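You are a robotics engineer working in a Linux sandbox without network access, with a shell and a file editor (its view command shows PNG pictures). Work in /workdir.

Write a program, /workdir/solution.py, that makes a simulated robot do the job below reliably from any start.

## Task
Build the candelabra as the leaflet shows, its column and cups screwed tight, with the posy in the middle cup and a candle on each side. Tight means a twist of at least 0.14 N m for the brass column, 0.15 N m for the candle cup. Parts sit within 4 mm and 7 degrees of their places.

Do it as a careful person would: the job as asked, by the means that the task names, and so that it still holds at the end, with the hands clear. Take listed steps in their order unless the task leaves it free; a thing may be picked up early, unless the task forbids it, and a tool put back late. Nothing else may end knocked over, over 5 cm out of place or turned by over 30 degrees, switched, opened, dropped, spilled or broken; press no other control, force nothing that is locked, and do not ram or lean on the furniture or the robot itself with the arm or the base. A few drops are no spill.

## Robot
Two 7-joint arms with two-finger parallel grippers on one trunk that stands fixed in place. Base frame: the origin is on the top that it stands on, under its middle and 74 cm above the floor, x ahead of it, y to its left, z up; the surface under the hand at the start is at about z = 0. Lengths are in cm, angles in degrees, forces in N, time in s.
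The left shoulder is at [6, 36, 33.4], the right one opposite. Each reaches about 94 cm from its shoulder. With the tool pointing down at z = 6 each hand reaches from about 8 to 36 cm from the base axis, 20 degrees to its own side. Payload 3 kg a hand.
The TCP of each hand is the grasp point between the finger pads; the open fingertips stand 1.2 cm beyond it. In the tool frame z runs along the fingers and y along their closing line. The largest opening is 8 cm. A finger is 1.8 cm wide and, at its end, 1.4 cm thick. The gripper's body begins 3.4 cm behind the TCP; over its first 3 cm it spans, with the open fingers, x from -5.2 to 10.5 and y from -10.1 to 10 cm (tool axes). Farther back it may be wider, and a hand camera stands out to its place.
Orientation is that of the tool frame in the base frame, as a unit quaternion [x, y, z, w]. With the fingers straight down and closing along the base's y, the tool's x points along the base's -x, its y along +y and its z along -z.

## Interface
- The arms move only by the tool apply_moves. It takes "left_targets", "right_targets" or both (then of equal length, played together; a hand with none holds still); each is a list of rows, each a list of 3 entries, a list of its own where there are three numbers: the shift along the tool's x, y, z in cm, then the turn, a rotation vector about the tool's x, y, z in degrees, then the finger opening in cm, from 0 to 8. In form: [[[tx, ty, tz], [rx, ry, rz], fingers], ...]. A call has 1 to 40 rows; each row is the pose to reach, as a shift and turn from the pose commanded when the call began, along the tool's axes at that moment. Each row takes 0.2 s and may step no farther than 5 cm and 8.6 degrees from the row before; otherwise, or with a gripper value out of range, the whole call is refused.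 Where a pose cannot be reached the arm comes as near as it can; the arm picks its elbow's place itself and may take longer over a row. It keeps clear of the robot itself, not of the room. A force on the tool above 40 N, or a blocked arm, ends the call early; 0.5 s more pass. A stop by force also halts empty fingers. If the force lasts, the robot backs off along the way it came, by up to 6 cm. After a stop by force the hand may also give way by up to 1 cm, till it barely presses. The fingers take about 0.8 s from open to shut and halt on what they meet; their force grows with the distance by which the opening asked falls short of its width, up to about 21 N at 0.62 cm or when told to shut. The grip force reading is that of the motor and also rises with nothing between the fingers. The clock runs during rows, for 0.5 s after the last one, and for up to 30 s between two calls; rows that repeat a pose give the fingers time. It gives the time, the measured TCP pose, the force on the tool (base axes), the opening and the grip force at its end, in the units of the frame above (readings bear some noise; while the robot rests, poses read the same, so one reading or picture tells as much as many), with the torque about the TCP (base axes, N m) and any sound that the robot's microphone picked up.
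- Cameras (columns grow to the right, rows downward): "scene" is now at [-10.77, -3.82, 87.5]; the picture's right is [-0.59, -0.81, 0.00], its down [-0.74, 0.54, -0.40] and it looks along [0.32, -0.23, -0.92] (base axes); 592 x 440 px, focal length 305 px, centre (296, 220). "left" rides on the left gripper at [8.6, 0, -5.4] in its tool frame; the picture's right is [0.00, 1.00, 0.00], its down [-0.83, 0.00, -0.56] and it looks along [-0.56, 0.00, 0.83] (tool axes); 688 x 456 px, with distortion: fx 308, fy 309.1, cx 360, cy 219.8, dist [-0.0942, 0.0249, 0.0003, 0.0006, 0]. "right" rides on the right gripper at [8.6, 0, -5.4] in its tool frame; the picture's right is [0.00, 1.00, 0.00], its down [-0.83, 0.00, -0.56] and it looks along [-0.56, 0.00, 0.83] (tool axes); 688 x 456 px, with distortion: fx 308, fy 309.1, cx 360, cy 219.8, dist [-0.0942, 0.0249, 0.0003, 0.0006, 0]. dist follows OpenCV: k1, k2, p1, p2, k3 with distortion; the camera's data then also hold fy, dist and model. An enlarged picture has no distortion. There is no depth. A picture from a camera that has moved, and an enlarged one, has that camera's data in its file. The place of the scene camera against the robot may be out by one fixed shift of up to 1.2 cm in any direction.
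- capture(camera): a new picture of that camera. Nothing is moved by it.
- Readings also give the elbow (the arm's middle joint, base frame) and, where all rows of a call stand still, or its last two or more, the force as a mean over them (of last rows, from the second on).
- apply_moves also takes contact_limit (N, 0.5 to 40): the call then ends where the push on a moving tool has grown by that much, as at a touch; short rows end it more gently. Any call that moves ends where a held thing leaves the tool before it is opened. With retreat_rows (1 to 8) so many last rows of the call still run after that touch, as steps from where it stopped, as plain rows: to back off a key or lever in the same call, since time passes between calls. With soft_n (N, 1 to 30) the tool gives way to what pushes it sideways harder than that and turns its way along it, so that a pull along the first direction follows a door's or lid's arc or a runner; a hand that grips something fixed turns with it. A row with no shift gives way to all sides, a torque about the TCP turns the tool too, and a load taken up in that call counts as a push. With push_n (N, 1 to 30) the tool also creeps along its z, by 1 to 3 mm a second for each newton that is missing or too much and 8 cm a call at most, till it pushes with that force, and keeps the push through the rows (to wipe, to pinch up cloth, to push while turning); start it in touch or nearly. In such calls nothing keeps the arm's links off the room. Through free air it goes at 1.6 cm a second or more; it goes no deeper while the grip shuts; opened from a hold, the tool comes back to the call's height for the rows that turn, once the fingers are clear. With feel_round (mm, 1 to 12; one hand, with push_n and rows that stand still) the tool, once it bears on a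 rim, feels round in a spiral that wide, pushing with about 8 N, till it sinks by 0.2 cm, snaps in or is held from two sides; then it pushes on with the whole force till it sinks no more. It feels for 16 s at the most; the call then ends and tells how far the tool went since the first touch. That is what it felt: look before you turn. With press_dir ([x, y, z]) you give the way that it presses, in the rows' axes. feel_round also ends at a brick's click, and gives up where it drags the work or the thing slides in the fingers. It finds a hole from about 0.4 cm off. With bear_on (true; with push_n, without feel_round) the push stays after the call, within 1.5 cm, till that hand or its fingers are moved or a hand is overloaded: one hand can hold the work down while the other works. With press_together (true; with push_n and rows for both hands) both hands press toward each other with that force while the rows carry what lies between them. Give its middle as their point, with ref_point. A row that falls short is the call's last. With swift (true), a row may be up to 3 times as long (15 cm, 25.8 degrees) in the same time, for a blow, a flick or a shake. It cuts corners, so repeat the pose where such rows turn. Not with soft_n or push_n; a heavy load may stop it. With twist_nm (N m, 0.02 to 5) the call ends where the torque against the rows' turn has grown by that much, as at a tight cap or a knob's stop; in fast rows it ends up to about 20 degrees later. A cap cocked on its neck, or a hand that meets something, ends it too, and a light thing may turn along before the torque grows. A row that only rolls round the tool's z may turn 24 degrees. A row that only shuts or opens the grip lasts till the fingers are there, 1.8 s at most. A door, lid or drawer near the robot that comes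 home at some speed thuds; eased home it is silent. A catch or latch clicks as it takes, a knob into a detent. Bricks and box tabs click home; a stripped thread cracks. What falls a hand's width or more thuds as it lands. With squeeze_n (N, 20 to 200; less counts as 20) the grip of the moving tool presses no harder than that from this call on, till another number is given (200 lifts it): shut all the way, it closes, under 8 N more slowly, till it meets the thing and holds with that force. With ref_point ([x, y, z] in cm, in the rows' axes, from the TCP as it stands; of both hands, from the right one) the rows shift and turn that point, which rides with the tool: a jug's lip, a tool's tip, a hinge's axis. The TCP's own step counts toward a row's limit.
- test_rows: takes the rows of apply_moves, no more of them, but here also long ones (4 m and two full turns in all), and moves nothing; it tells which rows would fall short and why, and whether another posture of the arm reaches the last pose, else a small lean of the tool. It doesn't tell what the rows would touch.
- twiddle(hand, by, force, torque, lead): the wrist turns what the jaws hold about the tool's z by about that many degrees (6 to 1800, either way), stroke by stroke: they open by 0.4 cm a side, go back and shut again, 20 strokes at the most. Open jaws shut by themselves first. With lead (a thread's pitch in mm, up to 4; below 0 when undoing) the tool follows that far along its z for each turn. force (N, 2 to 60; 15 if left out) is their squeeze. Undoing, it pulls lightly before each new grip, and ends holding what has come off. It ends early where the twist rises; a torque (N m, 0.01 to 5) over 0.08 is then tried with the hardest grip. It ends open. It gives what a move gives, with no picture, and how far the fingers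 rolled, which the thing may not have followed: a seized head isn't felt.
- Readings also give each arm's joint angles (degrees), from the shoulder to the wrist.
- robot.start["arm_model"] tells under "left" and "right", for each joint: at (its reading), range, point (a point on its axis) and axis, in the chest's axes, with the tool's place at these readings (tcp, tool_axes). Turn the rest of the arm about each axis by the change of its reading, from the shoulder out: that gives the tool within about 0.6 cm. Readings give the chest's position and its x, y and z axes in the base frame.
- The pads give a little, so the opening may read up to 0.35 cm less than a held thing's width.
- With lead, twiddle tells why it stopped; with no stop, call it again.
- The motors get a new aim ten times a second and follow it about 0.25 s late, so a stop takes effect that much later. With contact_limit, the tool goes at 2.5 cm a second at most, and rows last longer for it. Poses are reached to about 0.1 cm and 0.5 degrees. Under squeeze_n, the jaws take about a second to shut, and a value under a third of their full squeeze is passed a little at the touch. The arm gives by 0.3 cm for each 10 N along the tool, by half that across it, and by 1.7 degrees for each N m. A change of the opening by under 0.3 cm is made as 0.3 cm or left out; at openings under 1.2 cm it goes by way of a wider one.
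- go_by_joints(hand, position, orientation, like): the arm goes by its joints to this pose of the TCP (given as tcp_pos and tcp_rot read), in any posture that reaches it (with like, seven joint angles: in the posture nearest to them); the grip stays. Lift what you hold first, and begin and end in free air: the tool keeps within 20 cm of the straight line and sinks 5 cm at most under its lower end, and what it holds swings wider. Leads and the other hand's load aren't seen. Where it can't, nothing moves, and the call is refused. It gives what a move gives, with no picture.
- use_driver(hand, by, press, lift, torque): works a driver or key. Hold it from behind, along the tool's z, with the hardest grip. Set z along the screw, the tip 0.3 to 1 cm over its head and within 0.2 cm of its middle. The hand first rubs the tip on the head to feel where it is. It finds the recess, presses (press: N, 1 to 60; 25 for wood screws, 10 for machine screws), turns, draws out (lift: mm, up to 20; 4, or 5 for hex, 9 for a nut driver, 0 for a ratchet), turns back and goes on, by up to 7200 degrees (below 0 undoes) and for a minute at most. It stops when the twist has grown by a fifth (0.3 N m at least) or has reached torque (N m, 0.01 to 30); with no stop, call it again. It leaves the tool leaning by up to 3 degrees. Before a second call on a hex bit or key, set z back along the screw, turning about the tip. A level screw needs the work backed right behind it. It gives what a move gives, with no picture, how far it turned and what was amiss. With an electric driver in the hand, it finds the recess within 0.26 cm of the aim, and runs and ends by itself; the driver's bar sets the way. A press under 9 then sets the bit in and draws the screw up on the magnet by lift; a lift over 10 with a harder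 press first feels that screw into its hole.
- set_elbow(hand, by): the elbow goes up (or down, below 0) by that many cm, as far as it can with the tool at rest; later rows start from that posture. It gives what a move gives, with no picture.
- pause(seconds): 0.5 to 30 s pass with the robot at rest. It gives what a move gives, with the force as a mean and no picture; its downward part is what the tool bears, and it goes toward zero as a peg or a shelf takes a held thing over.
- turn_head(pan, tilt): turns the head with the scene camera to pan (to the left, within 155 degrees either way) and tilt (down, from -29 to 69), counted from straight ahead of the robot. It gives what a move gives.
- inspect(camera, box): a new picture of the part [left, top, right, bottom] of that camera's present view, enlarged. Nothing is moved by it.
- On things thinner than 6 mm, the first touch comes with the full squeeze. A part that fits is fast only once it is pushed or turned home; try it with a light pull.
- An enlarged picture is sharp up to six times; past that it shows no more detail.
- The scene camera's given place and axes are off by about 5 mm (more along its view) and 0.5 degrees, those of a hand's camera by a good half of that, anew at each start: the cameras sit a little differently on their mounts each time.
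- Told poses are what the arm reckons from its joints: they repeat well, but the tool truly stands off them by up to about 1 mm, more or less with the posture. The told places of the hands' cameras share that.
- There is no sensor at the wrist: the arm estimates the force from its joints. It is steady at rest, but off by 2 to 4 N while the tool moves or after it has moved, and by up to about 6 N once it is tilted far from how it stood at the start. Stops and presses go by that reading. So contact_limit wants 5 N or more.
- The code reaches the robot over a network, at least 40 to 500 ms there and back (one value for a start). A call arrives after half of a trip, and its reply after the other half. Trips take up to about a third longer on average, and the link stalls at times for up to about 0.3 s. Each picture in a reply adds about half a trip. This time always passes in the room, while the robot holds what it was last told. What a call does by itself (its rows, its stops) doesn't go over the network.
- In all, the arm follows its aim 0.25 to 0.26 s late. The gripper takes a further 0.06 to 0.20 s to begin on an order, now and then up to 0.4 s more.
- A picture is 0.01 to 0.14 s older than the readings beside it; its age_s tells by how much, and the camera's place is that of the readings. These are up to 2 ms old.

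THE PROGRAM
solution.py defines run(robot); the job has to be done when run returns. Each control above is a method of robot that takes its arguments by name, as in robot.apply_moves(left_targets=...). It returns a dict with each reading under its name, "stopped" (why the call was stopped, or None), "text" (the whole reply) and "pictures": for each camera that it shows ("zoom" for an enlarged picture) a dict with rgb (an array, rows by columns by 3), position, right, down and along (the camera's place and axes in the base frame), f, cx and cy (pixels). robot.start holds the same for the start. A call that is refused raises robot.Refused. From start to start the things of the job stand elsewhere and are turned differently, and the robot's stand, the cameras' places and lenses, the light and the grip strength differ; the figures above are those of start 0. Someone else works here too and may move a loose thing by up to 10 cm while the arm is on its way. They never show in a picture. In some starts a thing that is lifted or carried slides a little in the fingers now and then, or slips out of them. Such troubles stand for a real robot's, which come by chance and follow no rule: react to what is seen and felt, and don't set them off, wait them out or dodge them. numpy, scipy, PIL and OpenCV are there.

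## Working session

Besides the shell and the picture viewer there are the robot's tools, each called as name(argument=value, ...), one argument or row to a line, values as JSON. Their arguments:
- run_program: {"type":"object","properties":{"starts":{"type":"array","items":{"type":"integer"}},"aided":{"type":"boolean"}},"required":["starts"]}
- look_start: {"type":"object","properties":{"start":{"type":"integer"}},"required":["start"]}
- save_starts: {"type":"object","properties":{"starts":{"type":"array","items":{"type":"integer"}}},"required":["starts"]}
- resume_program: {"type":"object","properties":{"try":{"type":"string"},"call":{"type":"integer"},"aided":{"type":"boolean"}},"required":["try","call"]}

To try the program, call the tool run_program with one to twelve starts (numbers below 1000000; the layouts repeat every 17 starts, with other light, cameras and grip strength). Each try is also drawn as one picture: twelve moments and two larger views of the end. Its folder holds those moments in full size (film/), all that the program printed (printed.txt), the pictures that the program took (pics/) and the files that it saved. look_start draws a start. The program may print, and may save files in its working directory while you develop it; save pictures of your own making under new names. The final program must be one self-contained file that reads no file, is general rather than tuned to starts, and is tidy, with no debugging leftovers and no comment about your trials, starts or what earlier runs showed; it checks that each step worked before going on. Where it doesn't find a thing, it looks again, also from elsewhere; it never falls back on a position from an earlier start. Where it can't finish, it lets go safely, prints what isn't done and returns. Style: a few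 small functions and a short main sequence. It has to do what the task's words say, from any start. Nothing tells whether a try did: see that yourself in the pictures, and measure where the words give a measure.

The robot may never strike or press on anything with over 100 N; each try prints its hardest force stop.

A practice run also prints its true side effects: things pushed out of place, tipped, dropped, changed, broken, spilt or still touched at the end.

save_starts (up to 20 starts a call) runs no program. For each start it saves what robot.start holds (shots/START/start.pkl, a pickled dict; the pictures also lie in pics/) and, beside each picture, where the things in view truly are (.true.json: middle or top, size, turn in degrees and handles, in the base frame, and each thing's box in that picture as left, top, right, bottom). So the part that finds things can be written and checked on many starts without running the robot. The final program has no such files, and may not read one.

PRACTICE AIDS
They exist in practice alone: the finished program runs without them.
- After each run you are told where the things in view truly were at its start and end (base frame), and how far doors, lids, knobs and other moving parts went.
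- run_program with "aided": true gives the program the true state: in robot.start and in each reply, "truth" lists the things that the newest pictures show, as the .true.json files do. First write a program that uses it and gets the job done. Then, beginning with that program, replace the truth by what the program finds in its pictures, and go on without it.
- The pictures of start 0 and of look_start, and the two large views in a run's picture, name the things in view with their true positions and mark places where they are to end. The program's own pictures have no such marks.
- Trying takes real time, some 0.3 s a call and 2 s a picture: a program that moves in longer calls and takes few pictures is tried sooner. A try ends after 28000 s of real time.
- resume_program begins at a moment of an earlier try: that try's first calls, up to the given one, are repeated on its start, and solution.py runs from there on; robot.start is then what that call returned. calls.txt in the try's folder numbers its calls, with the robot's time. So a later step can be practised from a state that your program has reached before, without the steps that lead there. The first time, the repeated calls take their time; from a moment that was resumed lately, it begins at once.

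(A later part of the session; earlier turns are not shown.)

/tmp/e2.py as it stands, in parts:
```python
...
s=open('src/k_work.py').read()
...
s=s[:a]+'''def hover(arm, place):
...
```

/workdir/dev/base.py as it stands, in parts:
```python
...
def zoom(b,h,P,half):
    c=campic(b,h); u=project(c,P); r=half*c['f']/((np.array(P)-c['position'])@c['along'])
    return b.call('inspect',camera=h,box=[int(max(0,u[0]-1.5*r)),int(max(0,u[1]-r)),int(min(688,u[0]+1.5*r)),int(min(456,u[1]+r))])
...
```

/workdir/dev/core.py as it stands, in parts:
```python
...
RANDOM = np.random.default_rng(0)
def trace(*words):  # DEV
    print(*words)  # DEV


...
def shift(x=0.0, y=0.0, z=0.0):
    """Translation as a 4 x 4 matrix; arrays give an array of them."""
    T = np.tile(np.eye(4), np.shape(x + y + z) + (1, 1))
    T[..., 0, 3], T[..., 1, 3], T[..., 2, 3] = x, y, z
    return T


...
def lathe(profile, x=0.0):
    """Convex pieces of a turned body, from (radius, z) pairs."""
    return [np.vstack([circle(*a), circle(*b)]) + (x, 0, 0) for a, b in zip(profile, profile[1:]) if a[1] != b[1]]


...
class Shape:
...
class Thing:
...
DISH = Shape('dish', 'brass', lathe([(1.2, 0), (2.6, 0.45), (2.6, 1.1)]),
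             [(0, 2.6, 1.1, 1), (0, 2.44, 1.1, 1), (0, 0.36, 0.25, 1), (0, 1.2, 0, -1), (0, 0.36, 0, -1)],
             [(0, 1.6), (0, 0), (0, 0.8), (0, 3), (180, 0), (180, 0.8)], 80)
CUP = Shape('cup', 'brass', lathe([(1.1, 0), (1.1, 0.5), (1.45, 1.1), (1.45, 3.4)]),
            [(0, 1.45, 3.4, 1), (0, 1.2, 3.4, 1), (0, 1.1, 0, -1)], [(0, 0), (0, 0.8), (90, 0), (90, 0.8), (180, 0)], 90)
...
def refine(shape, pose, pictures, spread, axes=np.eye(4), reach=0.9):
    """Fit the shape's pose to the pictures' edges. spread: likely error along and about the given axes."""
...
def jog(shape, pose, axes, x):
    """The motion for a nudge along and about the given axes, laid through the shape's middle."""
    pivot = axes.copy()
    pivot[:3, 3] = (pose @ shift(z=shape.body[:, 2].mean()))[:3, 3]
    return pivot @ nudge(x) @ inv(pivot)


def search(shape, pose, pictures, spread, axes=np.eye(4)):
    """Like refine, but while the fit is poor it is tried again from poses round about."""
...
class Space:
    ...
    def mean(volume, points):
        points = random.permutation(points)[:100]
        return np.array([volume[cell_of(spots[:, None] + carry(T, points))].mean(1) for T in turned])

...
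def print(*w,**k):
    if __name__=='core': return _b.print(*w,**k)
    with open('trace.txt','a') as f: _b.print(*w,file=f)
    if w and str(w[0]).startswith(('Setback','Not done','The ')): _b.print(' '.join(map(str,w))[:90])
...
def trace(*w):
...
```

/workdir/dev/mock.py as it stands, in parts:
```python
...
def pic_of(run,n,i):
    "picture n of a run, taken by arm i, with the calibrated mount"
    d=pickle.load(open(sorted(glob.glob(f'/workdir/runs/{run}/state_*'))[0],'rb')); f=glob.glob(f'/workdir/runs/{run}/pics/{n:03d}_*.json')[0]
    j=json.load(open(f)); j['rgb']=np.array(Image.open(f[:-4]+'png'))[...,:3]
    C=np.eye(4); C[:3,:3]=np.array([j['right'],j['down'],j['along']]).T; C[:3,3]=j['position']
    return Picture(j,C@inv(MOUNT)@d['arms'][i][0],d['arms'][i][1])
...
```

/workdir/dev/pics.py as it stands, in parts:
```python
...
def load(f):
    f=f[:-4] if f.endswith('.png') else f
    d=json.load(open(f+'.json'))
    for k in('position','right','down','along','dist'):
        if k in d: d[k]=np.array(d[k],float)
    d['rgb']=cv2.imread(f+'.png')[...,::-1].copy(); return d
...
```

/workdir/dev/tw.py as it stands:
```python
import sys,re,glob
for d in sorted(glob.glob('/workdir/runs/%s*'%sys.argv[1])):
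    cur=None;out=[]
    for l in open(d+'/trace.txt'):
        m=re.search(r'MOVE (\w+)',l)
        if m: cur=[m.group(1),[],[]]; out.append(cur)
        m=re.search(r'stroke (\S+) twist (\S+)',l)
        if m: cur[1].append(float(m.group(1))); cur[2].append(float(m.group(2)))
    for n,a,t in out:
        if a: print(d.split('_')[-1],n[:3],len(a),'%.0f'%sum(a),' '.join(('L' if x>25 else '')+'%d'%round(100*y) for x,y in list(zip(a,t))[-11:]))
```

View /tmp/m.png

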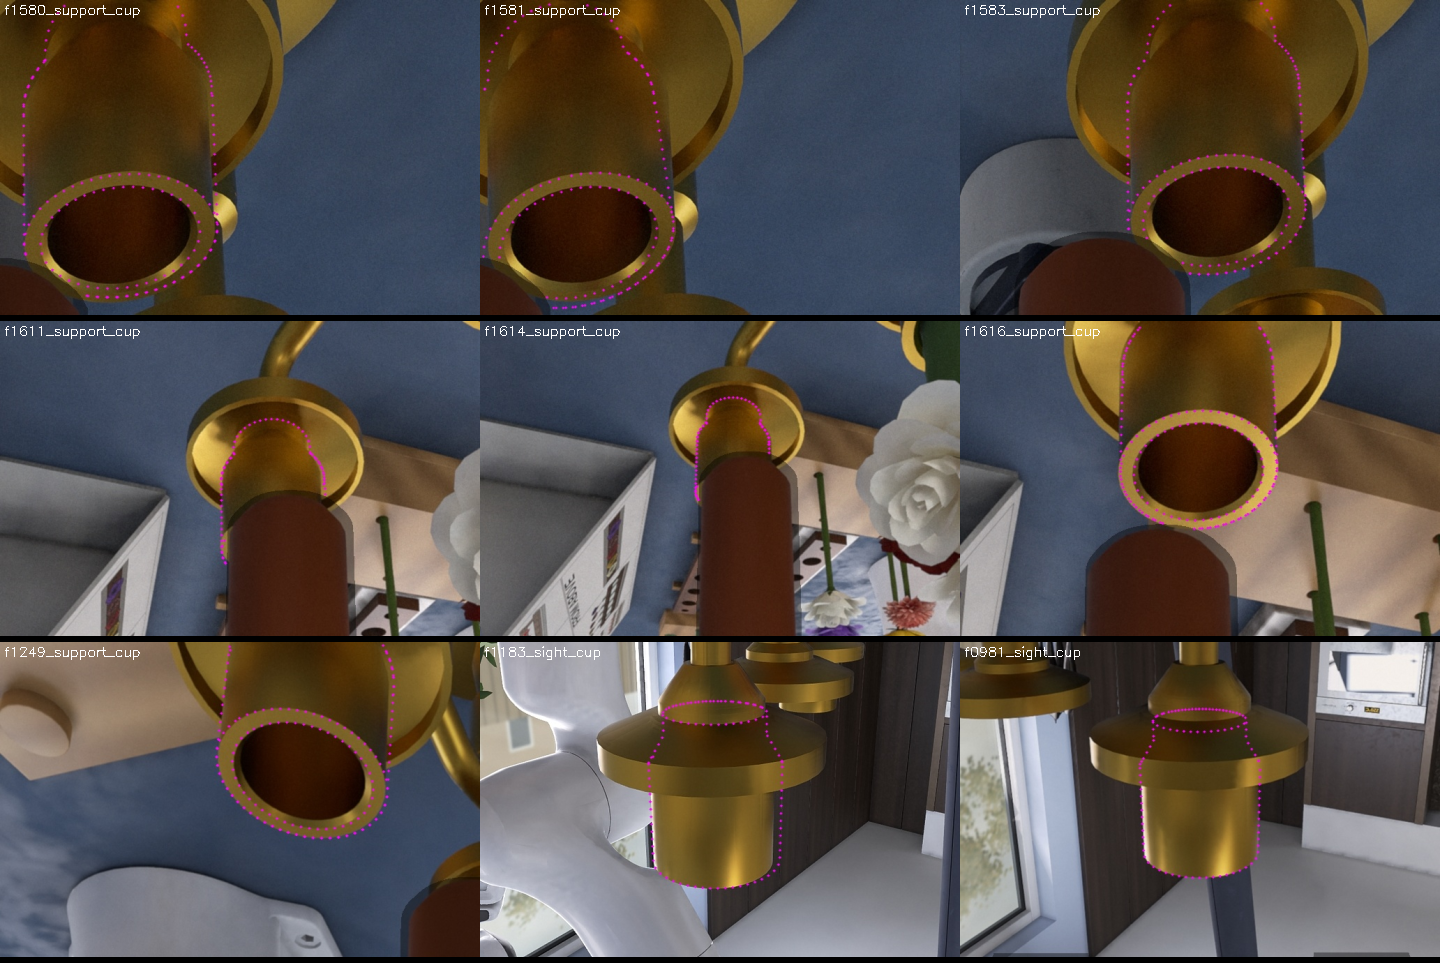

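```bash
cd /workdir; cat > /tmp/mkset.py <<'E'
from mock import *
import re,os
S=[]
for d in sorted(glob.glob('/workdir/runs/037_*')):
    run=os.path.basename(d); L=open(d+'/trace.txt').read().split('\n'); thumbs=None; arm=None
    st=sorted(glob.glob(d+'/state_*'))
    if not st: continue
    arms=pickle.load(open(st[0],'rb'))['arms']
    for k,l in enumerate(L):
        m=re.search(r'MOVE \w+ \[.*?\] (\w+)',l)
        if m: arm=m.group(1)=='right'; fresh=True
        m=re.match(r'\[ *(\d+)\] +(support|sight|look) (cup|posy|candle) \[(.*?)\] moved \[(.*?)\] (\S+)deg q (\S+) x (\S+) err \[(.*?)\]',l)
        if not m: continue
        t,tag,name=int(m.group(1)),m.group(2),m.group(3)
        steady=tag=='sight' and name=='cup' and 'gap' in ''.join(x for x in L[k-4:k] if 'astray' not in x)[-60:] 
        if not(tag=='support' or steady or name=='candle'): continue
        fs=[f for dt in (0,-1) for f in glob.glob(d+'/f%04d_%s_%s.jpg'%(t+dt,tag,name))]
        if not fs: continue
        ov=cv2.imread(fs[0])
        if thumbs is None: thumbs={f:cv2.resize(cv2.imread(f,cv2.IMREAD_REDUCED_COLOR_8),(43,28),interpolation=cv2.INTER_AREA).astype(float) for f in glob.glob(d+'/pics/*zoom.png')}
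        o=cv2.resize(ov,(43,28),interpolation=cv2.INTER_AREA); f=min(thumbs,key=lambda f:np.median(abs(thumbs[f]-o).sum(2)))
        p=pic_of(run,int(os.path.basename(f).split('_')[0]),int(arm)^int(steady))
        ratio=(cv2.blur(ov[...,::-1].sum(2).astype(np.float32),(5,5))+5)/(cv2.blur(p.rgb.sum(2),(5,5))+5)
        cov=cv2.morphologyEx((ratio<.8).astype(np.uint8),cv2.MORPH_OPEN,np.ones((5,5)))
        mid,mv,err=[np.array(m.group(i).split(),float) for i in (4,5,9)]
        S.append(dict(run=run,t=t,tag='steady' if steady else tag,name=name,f=f,arm=int(arm)^int(steady),cov=np.packbits(cov),prior=mid-mv,truth=mid-err,q=float(m.group(7)),err=err))
pickle.dump(S,open('/workdir/dev/set037.pkl','wb')); import collections; print(collections.Counter((s['tag'],s['name']) for s in S))
E
./py /tmp/mkset.py
```

```text
Counter({('support', 'cup'): 31, ('look', 'candle'): 14, ('sight', 'candle'): 14, ('steady', 'cup'): 8})
```

```bash
cd /workdir; cat > /tmp/ts.py <<'E'
from mock import *
import core,os
S=pickle.load(open('/workdir/dev/set037.pkl','rb'))
def search2(shape, pose, pictures, spread, axes=np.eye(4)):
    def fit(start):
        found, quality = refine(shape, start, pictures, spread, axes)
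        return found, quality
    best = fit(pose)
    for k in range(30):
        if best[1] < 0.8:
            x = RANDOM.uniform(-1, 1, 6) * spread * [4, 4, 1 + 2 * (k % 2), 0, 3 * (k % 2), 3 * (k % 2)]
            if k % 3 == 2:
                start = shift(*(Thing(shape,best[0]).middle - Thing(shape,pose).middle)[:2]) @ pose
                x = x / 6
            else: start = pose
            best = max(best, fit(jog(shape, start, axes, x) @ start), key=lambda fit: fit[1])
    return best
SCONCE=Shape('sconce','brass',CUP.pieces+[p-(0,0,.25) for p in DISH.pieces],CUP.rings[:2],[])
CANDLE2=Shape('candle', 'wax', lathe([(0.9, 0), (1.05, 0.2), (1.05, 11.2), (0.3, 12.6)]), [],[])
for s in S:
    if s['tag'] not in sys.argv[1:]: continue
    p=pic_of(s['run'],int(os.path.basename(s['f']).split('_')[0]),s['arm']); p.covered=np.unpackbits(s['cov'])[:p.covered.size].reshape(p.covered.shape)
    out=[]
    if s['name']=='cup':
        pose=shift(*s['prior'][:2],13.85)
        for sh in (CUP,SCONCE):
            t=time.process_time(); f,q=search2(sh,pose,[p],np.array([.3,.3,.2,1.5,1.5,0])); out.append('%s q %.2f err %s %.1fs'%(sh.name,q,(f@shift(z=1.7))[:3,3]-s['truth'],time.process_time()-t))
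    else:
        pose=shift(*s['prior'][:2],.8 if s['tag']=='look' else 14.8)
        f,q=search2(CANDLE2,pose,[p],np.array([.3,.3,.06,0,0,3] if s['tag']=='look' else [.3,.3,.3,2,2,0])); out.append('q %.2f err %s'%(q,Thing(CANDLE2,f).middle-s['truth']))
    if s['q']<.9 or min(float(o.split('q ')[1][:4]) for o in out)<.8: print(s['run'][9:],s['t'],s['tag'],s['name'],'was %.2f'%s['q'],s['err'],'|',' | '.join(out))
E
export OMP_NUM_THREADS=1; (./py /tmp/ts.py support > /tmp/o1 & ./py /tmp/ts.py steady look sight > /tmp/o2; wait; cat /tmp/o1 /tmp/o2)
```

```text
0 1567 support cup was 0.69 [0.07 0.15 0.05] | cup q 0.82 err [0.03 0.11 0.17] 0.1s | sconce q 0.68 err [-0.07  0.3   0.02] 0.7s
0 1612 support cup was 0.44 [ 0.05 -0.47  0.69] | cup q 0.91 err [-0.03  0.23  0.05] 0.1s | sconce q 0.90 err [-0.11  0.13  0.09] 0.4s
0 1614 support cup was 0.66 [-0.24  0.85 -0.57] | cup q 0.95 err [0.01 0.12 0.16] 0.3s | sconce q 0.87 err [-0.1   0.11  0.13] 0.2s
0 1616 support cup was 0.62 [-0.14  0.41 -0.09] | cup q 0.97 err [-0.    0.17  0.14] 0.1s | sconce q 0.78 err [-0.01  0.16  0.14] 0.6s
13 1308 support cup was 0.76 [-0.07  0.11 -0.22] | cup q 0.91 err [ 0.    0.15 -0.16] 0.0s | sconce q 0.75 err [-0.04  0.22 -0.22] 0.7s
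13 1357 support cup was 0.50 [-0.42 -0.51 -0.3 ] | cup q 0.98 err [-0.06 -0.09  0.1 ] 0.1s | sconce q 0.89 err [-0.08 -0.15  0.05] 0.1s
13 1358 support cup was 0.42 [-0.3  -0.23 -0.14] | cup q 0.98 err [-0.03 -0.06  0.13] 0.1s | sconce q 0.85 err [-0.1  -0.14  0.05] 0.1s
13 1360 support cup was 0.58 [-0.14 -0.11  0.04] | cup q 0.97 err [-0.04 -0.06  0.13] 0.1s | sconce q 0.91 err [-0.06 -0.13  0.07] 0.1s
13 1387 support cup was 0.83 [-0.09 -0.09 -0.  ] | cup q 0.97 err [-0.06 -0.04  0.04] 0.1s | sconce q 0.91 err [-0.06 -0.08  0.03] 0.1s
13 1414 support cup was 0.54 [-0.39 -0.31 -0.39] | cup q 0.95 err [-0.02 -0.09  0.09] 0.1s | sconce q 0.83 err [-0.12 -0.14  0.01] 0.1s
13 1415 support cup was 0.44 [-0.26 -0.12 -0.26] | cup q 0.99 err [-0.02 -0.09  0.1 ] 0.1s | sconce q 0.92 err [-0.03 -0.11  0.08] 0.1s
13 1417 support cup was 0.73 [ 0.09 -0.04  0.04] | cup q 0.96 err [-0.01 -0.08  0.11] 0.0s | sconce q 0.83 err [-0.07 -0.11  0.06] 0.1s
16 1515 support cup was 0.60 [-0.09 -0.04 -0.05] | cup q 0.99 err [0.05 0.03 0.05] 0.0s | sconce q 0.91 err [0.04 0.04 0.05] 0.1s
16 1547 support cup was 0.92 [ 0.15  0.1  -0.08] | cup q 0.92 err [0.16 0.05 0.06] 0.1s | sconce q 0.69 err [0.19 0.1  0.06] 0.8s
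16 1580 support cup was 0.38 [0.29 0.28 0.14] | cup q 0.85 err [0.07 0.17 0.03] 0.0s | sconce q 0.88 err [0.07 0.17 0.03] 0.1s
16 1582 support cup was 0.46 [0.09 0.37 0.28] | cup q 0.84 err [0.1  0.2  0.07] 0.1s | sconce q 0.92 err [0.07 0.17 0.04] 0.2s
16 1583 support cup was 0.59 [0.22 0.27 0.21] | cup q 0.87 err [0.08 0.18 0.05] 0.0s | sconce q 0.92 err [ 0.03  0.13 -0.  ] 0.0s
2 1208 support cup was 0.85 [-0.02  0.04  0.08] | cup q 0.83 err [0.05 0.01 0.12] 0.0s | sconce q 0.89 err [0.09 0.02 0.1 ] 0.0s
3 1391 support cup was 0.88 [ 0.05 -0.    0.03] | cup q 0.95 err [ 0.04  0.06 -0.12] 0.0s | sconce q 0.90 err [ 0.05  0.08 -0.15] 0.0s
9 1166 support cup was 0.84 [-0.11  0.03 -0.03] | cup q 0.93 err [-0.02  0.04 -0.18] 0.0s | sconce q 0.80 err [ 0.23 -0.59 -0.23] 0.1s
9 1202 support cup was 0.62 [-0.01  0.01 -0.02] | cup q 0.84 err [ 0.04  0.02 -0.17] 0.0s | sconce q 0.88 err [ 0.11 -0.12 -0.03] 0.0s
9 1249 support cup was 0.60 [ 0.38 -0.13  0.25] | cup q 0.93 err [ 0.15  0.03 -0.05] 0.1s | sconce q 0.82 err [ 0.09  0.05 -0.1 ] 0.1s
0 1552 look candle was 0.59 [-0.12  0.18 -0.17] | q 0.67 err [ 0.26 -0.01  0.08]
0 1583 sight candle was 0.63 [-0.03  0.12  0.31] | q 0.69 err [-0.41  0.36  0.16]
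0 1592 look candle was 0.62 [-0.21  0.27 -0.3 ] | q 0.68 err [-0.22  0.19  0.06]
0 1632 sight candle was 0.74 [-0.13  0.51  0.35] | q 0.76 err [-0.21  0.73  0.29]
13 1086 steady cup was 0.86 [ 0.04  0.03 -0.05] | cup q 0.90 err [0.02 0.01 0.08] 0.0s | sconce q 0.80 err [0.01 0.08 0.03] 0.1s
13 1296 look candle was 0.63 [-0.11 -0.16 -0.23] | q 0.74 err [-0.35 -0.41 -0.01]
13 1320 sight candle was 0.70 [0.06 0.12 0.26] | q 0.75 err [ 0.05  0.15 -0.01]
13 1344 look candle was 0.57 [-0.16 -0.04 -0.31] | q 0.69 err [-0.25  0.04  0.06]
13 1434 sight candle was 0.64 [0.12 0.07 0.34] | q 0.75 err [0.18 0.13 0.25]
16 1536 look candle was 0.62 [-0.15  0.05 -0.29] | q 0.71 err [ 0.03  0.06 -0.03]
16 1560 sight candle was 0.74 [0.1  0.03 0.28] | q 0.79 err [0.15 0.11 0.11]
16 1569 look candle was 0.62 [-0.22 -0.02 -0.29] | q 0.70 err [-0.15  0.04  0.04]
16 1596 sight candle was 0.78 [0.19 0.2  0.36] | q 0.78 err [0.18 0.21 0.26]
2 982 steady cup was 0.42 [ 0.05 -0.02  0.  ] | cup q 0.42 err [ 0.14 -0.07  0.08] 0.4s | sconce q 0.67 err [ 0.08 -0.03  0.1 ] 0.4s
2 1226 look candle was 0.62 [ 0.02  0.   -0.23] | q 0.67 err [ 0.13 -0.05  0.11]
2 1250 sight candle was 0.67 [0.04 0.03 0.35] | q 0.71 err [0.62 0.02 0.31]
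2 1256 look candle was 0.64 [-0.43 -0.19 -0.19] | q 0.67 err [-0.04 -0.03  0.13]
2 1284 sight candle was 0.69 [0.   0.   0.35] | q 0.73 err [ 0.08 -0.03  0.29]
3 924 steady cup was 0.79 [-0.24  0.06  0.03] | cup q 0.81 err [-0.24  0.12 -0.08] 0.0s | sconce q 0.74 err [ 0.08 -0.09 -0.15] 0.4s
3 1422 look candle was 0.63 [ 0.18  0.02 -0.17] | q 0.72 err [0.02 0.08 0.01]
3 1448 sight candle was 0.62 [0.06 0.14 0.31] | q 0.70 err [-0.01  0.16  0.25]
3 1455 look candle was 0.57 [-0.25  0.15 -0.13] | q 0.68 err [0.09 0.04 0.06]
3 1483 sight candle was 0.73 [-0.04  0.14  0.31] | q 0.77 err [-0.05  0.23  0.16]
4 1570 look candle was 0.63 [ 0.05  0.16 -0.28] | q 0.78 err [-0.04  0.12  0.02]
4 1595 sight candle was 0.78 [0.06 0.03 0.34] | q 0.75 err [ 0.04 -0.04  0.15]
4 1601 look candle was 0.62 [-0.09  0.2  -0.29] | q 0.78 err [-0.13  0.12  0.01]
4 1630 sight candle was 0.72 [-0.06 -0.11  0.33] | q 0.73 err [-0.06 -0.08  0.2 ]
7 1184 steady cup was 0.43 [ 0.63 -0.63 -0.43] | cup q 0.44 err [ 0.12 -0.05  0.  ] 0.4s | sconce q 0.68 err [ 0.07 -0.01  0.03] 0.5s
9 977 steady cup was 0.89 [0.1  0.08 0.12] | cup q 0.89 err [ 0.09  0.15 -0.01] 0.0s | sconce q 0.95 err [ 0.02  0.06 -0.11] 0.0s
9 1188 look candle was 0.64 [-0.16 -0.18 -0.11] | q 0.69 err [-0.14 -0.12 -0.  ]
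9 1220 sight candle was 0.75 [-0.02  0.39  0.32] | q 0.73 err [-0.01  0.42 -0.05]
9 1233 look candle was 0.60 [ 0.12  0.01 -0.14] | q 0.58 err [-0.25 -0.05 -0.03]
9 1262 sight candle was 0.65 [ 0.15 -0.02  0.41] | q 0.70 err [-0.69  0.19  0.04]
```

```bash
cd /workdir; cat > /tmp/ts2.py <<'E'
from mock import *
import core,os
S=pickle.load(open('/workdir/dev/set037.pkl','rb'))
for s in S:
    if s['tag']!='support' or s['q']>.6: continue
    p=pic_of(s['run'],int(os.path.basename(s['f']).split('_')[0]),s['arm']); p.covered=np.unpackbits(s['cov'])[:p.covered.size].reshape(p.covered.shape)
    pose=shift(*s['prior'][:2],13.85)
    out=[]
    for sp in ([.3,.3,.3,2,2,0],[.3,.3,.2,1.5,1.5,0]):
        t=time.process_time(); f,q=refine(CUP,pose,[p],sp); out+=['refine %.2f %.3fs'%(q,time.process_time()-t)]; f,q=search(CUP,pose,[p],sp); out+=['search %.2f'%q]
    print(s['run'],s['t'],s['prior'],s['truth'],s['q'],out,s['f'][-14:])
E
./py /tmp/ts2.py
```

```text
037_start0 1612 [44.33  0.98 15.55] [43.2  2.1 15.5] 0.44 ['refine 0.18 0.015s', 'search 0.62', 'refine 0.17 0.025s', 'search 0.75'] s/873_zoom.png
037_start13 1357 [22.41  6.17 15.55] [23.7  6.7 15.5] 0.5 ['refine 0.16 0.034s', 'search 0.96', 'refine 0.12 0.033s', 'search 0.65'] s/938_zoom.png
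037_start13 1358 [22.41  6.17 15.55] [23.7  6.7 15.5] 0.42 ['refine 0.16 0.033s', 'search 0.61', 'refine 0.12 0.038s', 'search 0.70'] s/938_zoom.png
037_start13 1360 [22.41  6.18 15.55] [23.7  6.7 15.5] 0.58 ['refine 0.40 0.039s', 'search 0.54', 'refine 0.43 0.041s', 'search 0.62'] s/940_zoom.png
037_start13 1414 [24.02  6.37 15.55] [24.7  6.8 15.5] 0.54 ['refine 0.59 0.037s', 'search 0.98', 'refine 0.64 0.034s', 'search 0.64'] s/961_zoom.png
037_start13 1415 [24.03  6.37 15.55] [24.7  6.8 15.5] 0.44 ['refine 0.60 0.039s', 'search 0.62', 'refine 0.63 0.039s', 'search 0.63'] s/963_zoom.png
037_start16 1515 [14.93  0.81 15.55] [15.   1.2 15.5] 0.6 ['refine 1.00 0.030s', 'search 1.00', 'refine 0.99 0.024s', 'search 0.99'] s/984_zoom.png
037_start16 1580 [21.85  7.15 15.55] [20.5  8.  15.5] 0.38 ['refine 0.11 0.038s', 'search 0.53', 'refine 0.13 0.039s', 'search 0.51'] /1026_zoom.png
037_start16 1582 [21.86  7.15 15.55] [20.5  8.  15.5] 0.46 ['refine 0.14 0.035s', 'search 0.38', 'refine 0.08 0.039s', 'search 0.43'] /1028_zoom.png
037_start16 1583 [20.59  8.38 15.79] [20.5  8.  15.5] 0.59 ['refine 0.88 0.033s', 'search 0.88', 'refine 0.87 0.032s', 'search 0.87'] /1030_zoom.png
037_start9 1249 [31.38 13.11 15.55] [31.6 12.1 15.5] 0.6 ['refine 0.17 0.037s', 'search 0.67', 'refine 0.10 0.039s', 'search 0.70'] s/876_zoom.png
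```

```bash
cd /workdir; cat > /tmp/c.py <<'E'
import re,glob,numpy as np
F=[];N=[]
for d in sorted(glob.glob('/workdir/runs/037*')):
    for l in open(d+'/trace.txt'):
        m=re.search(r'stroke (\S+) twist (\S+) F \[(.*?)\] \[(.*?)\]',l)
        if m:
            a,t=float(m.group(1)),float(m.group(2)); f=np.array(m.group(3).split(),float); z=float(m.group(4).split()[2])
            (F if a>89 else N if a<21 else []).append((d[-2:],(90 if a>89 else 20)-a,t,z<5,*f))
for col in (True,False):
    for nm,L in (('free',F),('nip',N)):
        A=np.array([x[1:] for x in L if x[3]==col],float); print('col' if col else 'cup',nm,len(A),'defl %.2f+-%.2f twist %.2f+-%.2f corr %.2f'%(A[:,0].mean(),A[:,0].std(),A[:,1].mean(),A[:,1].std(),np.corrcoef(A[:,0],A[:,1])[0,1]),'|Flat| %.1f Fz %.1f'%(np.hypot(A[:,3],A[:,4]).mean(),A[:,5].mean()))
print(' '.join('%s:%.1f/%.0f'%(x[0],x[1],100*x[2]) for x in N if not x[3]))
E
python3 /tmp/c.py; grep -n "stroke" runs/037_start4/trace.txt | sed -n 34,68p | cut -c1-100
```

```text
col free 112 defl 0.13+-0.27 twist 0.00+-0.05 corr 0.06 |Flat| 7.7 Fz 11.8
col nip 22 defl 0.60+-0.31 twist 0.25+-0.10 corr 0.40 |Flat| 4.6 Fz 8.9
cup free 349 defl -0.06+-0.19 twist -0.00+-0.04 corr 0.15 |Flat| 0.7 Fz 0.3
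cup nip 77 defl 0.38+-0.28 twist 0.22+-0.16 corr 0.66 |Flat| 2.9 Fz 1.5
t0:0.3/24 t0:0.7/33 t0:0.3/-1 t0:0.3/25 t0:0.5/30 t0:0.6/50 13:0.5/31 13:0.7/32 13:0.2/24 13:0.5/25 13:0.2/19 13:0.3/19 13:0.6/46 16:0.0/11 16:0.7/52 16:0.2/25 16:0.3/31 16:0.6/34 16:0.1/-2 16:0.1/17 16:-0.1/3 16:-0.1/14 16:0.1/7 16:0.1/2 16:-0.2/17 16:0.3/8 16:0.1/17 t2:0.4/33 t2:0.9/60 t2:0.0/17 t2:0.4/27 t2:0.8/38 t2:0.0/10 t2:0.7/12 t2:0.7/55 t3:0.7/38 t3:0.6/47 t3:0.3/13 t3:0.3/19 t3:0.7/36 t3:0.6/31 t3:0.6/40 t4:-0.1/6 t4:0.3/28 t4:0.3/10 t4:0.2/21 t4:0.1/14 t4:0.8/28 t4:0.2/1 t4:0.2/7 t4:0.2/6 t4:0.2/-11 t4:0.2/-1 t4:0.3/-11 t4:0.3/-7 t4:0.0/7 t4:0.2/26 t4:0.4/21 t4:0.3/4 t4:0.3/14 t4:0.6/16 t4:0.3/14 t4:0.5/23 t4:0.4/29 t7:0.4/33 t7:0.9/46 t7:0.5/41 t7:0.4/22 t7:0.3/25 t7:0.3/41 t9:0.9/25 t9:1.3/38 t9:0.3/36 t9:0.8/38 t9:0.3/4 t9:0.6/27 t9:0.4/37
122:[  768]   stroke 86.2 twist 0.05 F [-1.2 -0.3  0.2] [ 36.92 -34.4   13.42] 3.0
123:[  773]   stroke 20.1 twist 0.06 F [-1.3 -2.2  2.6] [ 36.94 -34.44  13.47] 3.1
124:[  778]   stroke 19.7 twist 0.28 F [-2.1  0.2  0.8] [ 36.98 -34.37  13.38] 3.4
125:[  784]   stroke 19.7 twist 0.1 F [-3.6 -0.3  0.8] [ 36.95 -34.38  13.38] 3.4
126:[  790]   stroke 19.8 twist 0.21 F [-2.1 -1.3  2.4] [ 36.93 -34.38  13.36] 3.0
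127:[  796]   stroke 19.9 twist 0.14 F [-1.5  0.5  0.3] [ 36.87 -34.39  13.4 ] 2.9
144:[  883]   stroke 90.1 twist 0.0 F [ 0.1 -0.3  0.3] [ 40.96 -16.96  14.21] 0.3
145:[  888]   stroke 90.1 twist -0.03 F [-0.4  0.   0.7] [ 40.95 -16.99  14.17] 0.3
146:[  895]   stroke 89.9 twist -0.02 F [-0.6  0.3  0.1] [ 41.   -16.95  14.17] 0.3
147:[  901]   stroke 89.9 twist 0.02 F [ 0.1 -0.1  0.3] [ 41.02 -16.95  14.14] 0.3
148:[  907]   stroke 89.9 twist 0.05 F [1.3 1.5 0.9] [ 41.01 -16.99  14.06] 0.4
149:[  913]   stroke 89.9 twist -0.01 F [0.2 0.1 0.6] [ 41.03 -16.98  14.06] 0.5
150:[  919]   stroke 89.9 twist -0.02 F [-0.3  0.6  0.3] [ 41.04 -17.    14.03] 0.4
151:[  924]   stroke 89.9 twist 0.01 F [0.3 0.2 0.3] [ 41.1  -17.03  14.03] 0.4
152:[  930]   stroke 90.1 twist 0.03 F [0.1 0.4 0.4] [ 41.14 -17.01  14.02] 0.4
153:[  936]   stroke 90.1 twist -0.02 F [0.2 0.6 0.5] [ 41.14 -17.03  13.95] 0.5
154:[  942]   stroke 90.2 twist -0.02 F [0.2 0.4 0.1] [ 41.19 -17.02  13.99] 0.4
155:[  948]   stroke 89.8 twist 0.02 F [ 0.3 -0.1  0.4] [ 41.23 -17.01  13.98] 0.4
156:[  954]   stroke 89.8 twist -0.08 F [0.2 2.3 1.4] [ 41.23 -17.03  13.93] 0.3
157:[  959]   stroke 90.2 twist 0.03 F [0.4 0.8 0.9] [ 41.25 -17.04  13.87] 0.4
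158:[  965]   stroke 89.9 twist 0.05 F [ 0.6  0.1 -0.1] [ 41.28 -17.03  13.8 ] 0.4
159:[  971]   stroke 19.2 twist 0.28 F [ 5.2  0.6 -0.3] [ 41.33 -16.98  13.85] 0.3
160:[  976]   stroke 19.8 twist 0.01 F [0.1 1.3 1.5] [ 41.44 -17.07  13.79] 0.1
161:[  981]   stroke 19.8 twist 0.07 F [ 0.7 -0.4  0.1] [ 41.47 -17.07  13.84] 0.3
162:[  986]   stroke 19.8 twist 0.06 F [0.1 1.9 0.9] [ 41.47 -17.08  13.78] 0.2
163:[  992]   stroke 19.8 twist -0.11 F [ 1.1 -0.6  0. ] [ 41.53 -17.11  13.85] 0.2
164:[  997]   stroke 19.8 twist -0.01 F [1.7 1.  3.9] [ 41.55 -17.1   13.8 ] 0.4
165:[ 1003]   stroke 19.7 twist -0.11 F [2.1 0.7 0.1] [ 41.59 -17.05  13.83] 0.3
166:[ 1008]   stroke 19.7 twist -0.07 F [ 2.  -2.   0.8] [ 41.62 -17.1   13.82] 0.1
167:[ 1013]   stroke 20.0 twist 0.07 F [1.9 2.4 3.4] [ 41.64 -17.11  13.79] 0.3
168:[ 1018]   stroke 19.8 twist 0.26 F [2.6 0.6 1.7] [ 41.72 -17.08  13.81] 0.2
169:[ 1024]   stroke 19.6 twist 0.21 F [3.6 1.6 4. ] [ 41.81 -17.11  13.82] 0.3
170:[ 1030]   stroke 19.7 twist 0.04 F [2.2 0.4 3.3] [ 41.89 -17.18  13.81] 0.4
171:[ 1035]   stroke 19.7 twist 0.14 F [2.4 0.8 1.9] [ 41.95 -17.19  13.84] 0.1
172:[ 1040]   stroke 19.4 twist 0.16 F [3.3 0.  0.5] [ 42.04 -17.3   13.86] 0.4
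```

```bash
cd /workdir; grep -n "squeeze\|twist_nm" dev/src_035/k_work.py runs/036_start3/solution.py | cut -c1-200; python3 dev/tw.py 036 | head -30; grep -l -i "crack" runs/*/trace.txt runs/*/printed.txt; ls shots/0/pics; python3 -c "
import json;d=json.load(open('/workdir/shots/0/pics/000_scene.true.json'));print(str(d)[:900])"
```

```text
dev/src_035/k_work.py:75:        arm.grip(0, squeeze_n=200)
dev/src_035/k_work.py:193:    arm.grip(0, squeeze_n=28)
dev/src_035/k_work.py:209:        turned, twist = stroke(arm, grip, part, 15 if short else whole, **{'twist_nm': 0.27} if near and not short else {})
runs/036_start3/solution.py:1490:        arm.grip(0, squeeze_n=200)
runs/036_start3/solution.py:1608:    arm.grip(0, squeeze_n=28)
runs/036_start3/solution.py:1624:        turned, twist = stroke(arm, grip, part, 15 if short else whole, **{'twist_nm': 0.27} if near and not short else {})
000_left.json
000_left.png
000_left.true.json
000_right.json
000_right.png
000_right.true.json
000_scene.json
000_scene.png
000_scene.true.json
{'time_s': 0.0, 'things': [{'name': 'candelabra foot', 'centre': [24.1, -22.4, 1.7], 'size': [11.2, 11.2, 3.4], 'yaw': 97.0, 'tilt': 0, 'foot_top_z': [0.0, 3.4], 'box': [259, 202, 294, 235]}, {'name': 'candelabra branch', 'centre': [28.1, -38.1, 3.5], 'size': [20.0, 2.6, 6.9], 'yaw': 5.0, 'tilt': 0, 'foot_top_z': [0.0, 7.0], 'box': [287, 155, 319, 189]}, {'name': 'drip dish', 'centre': [10.9, -0.1, 2.2], 'size': [5.2, 5.2, 1.1], 'yaw': 101.0, 'tilt': 0, 'foot_top_z': [1.6, 2.7], 'box': [229, 283, 247, 302]}, {'name': 'drip dish', 'centre': [17.8, 1.2, 2.2], 'size': [5.2, 5.2, 1.1], 'yaw': 101.0, 'tilt': 0, 'foot_top_z': [1.6, 2.7], 'box': [212, 267, 231, 285]}, {'name': 'drip dish', 'centre': [24.7, 2.6, 2.2], 'size': [5.2, 5.2, 1.1], 'yaw': 101.0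, 'tilt': 0, 'foot_top_z': [1.6, 2.7], 'box': [197, 251, 215, 269]}, {'name': 'short dinner candle', 'centre': [24.7, -48.6, 7.1], 'size': [2.1
```

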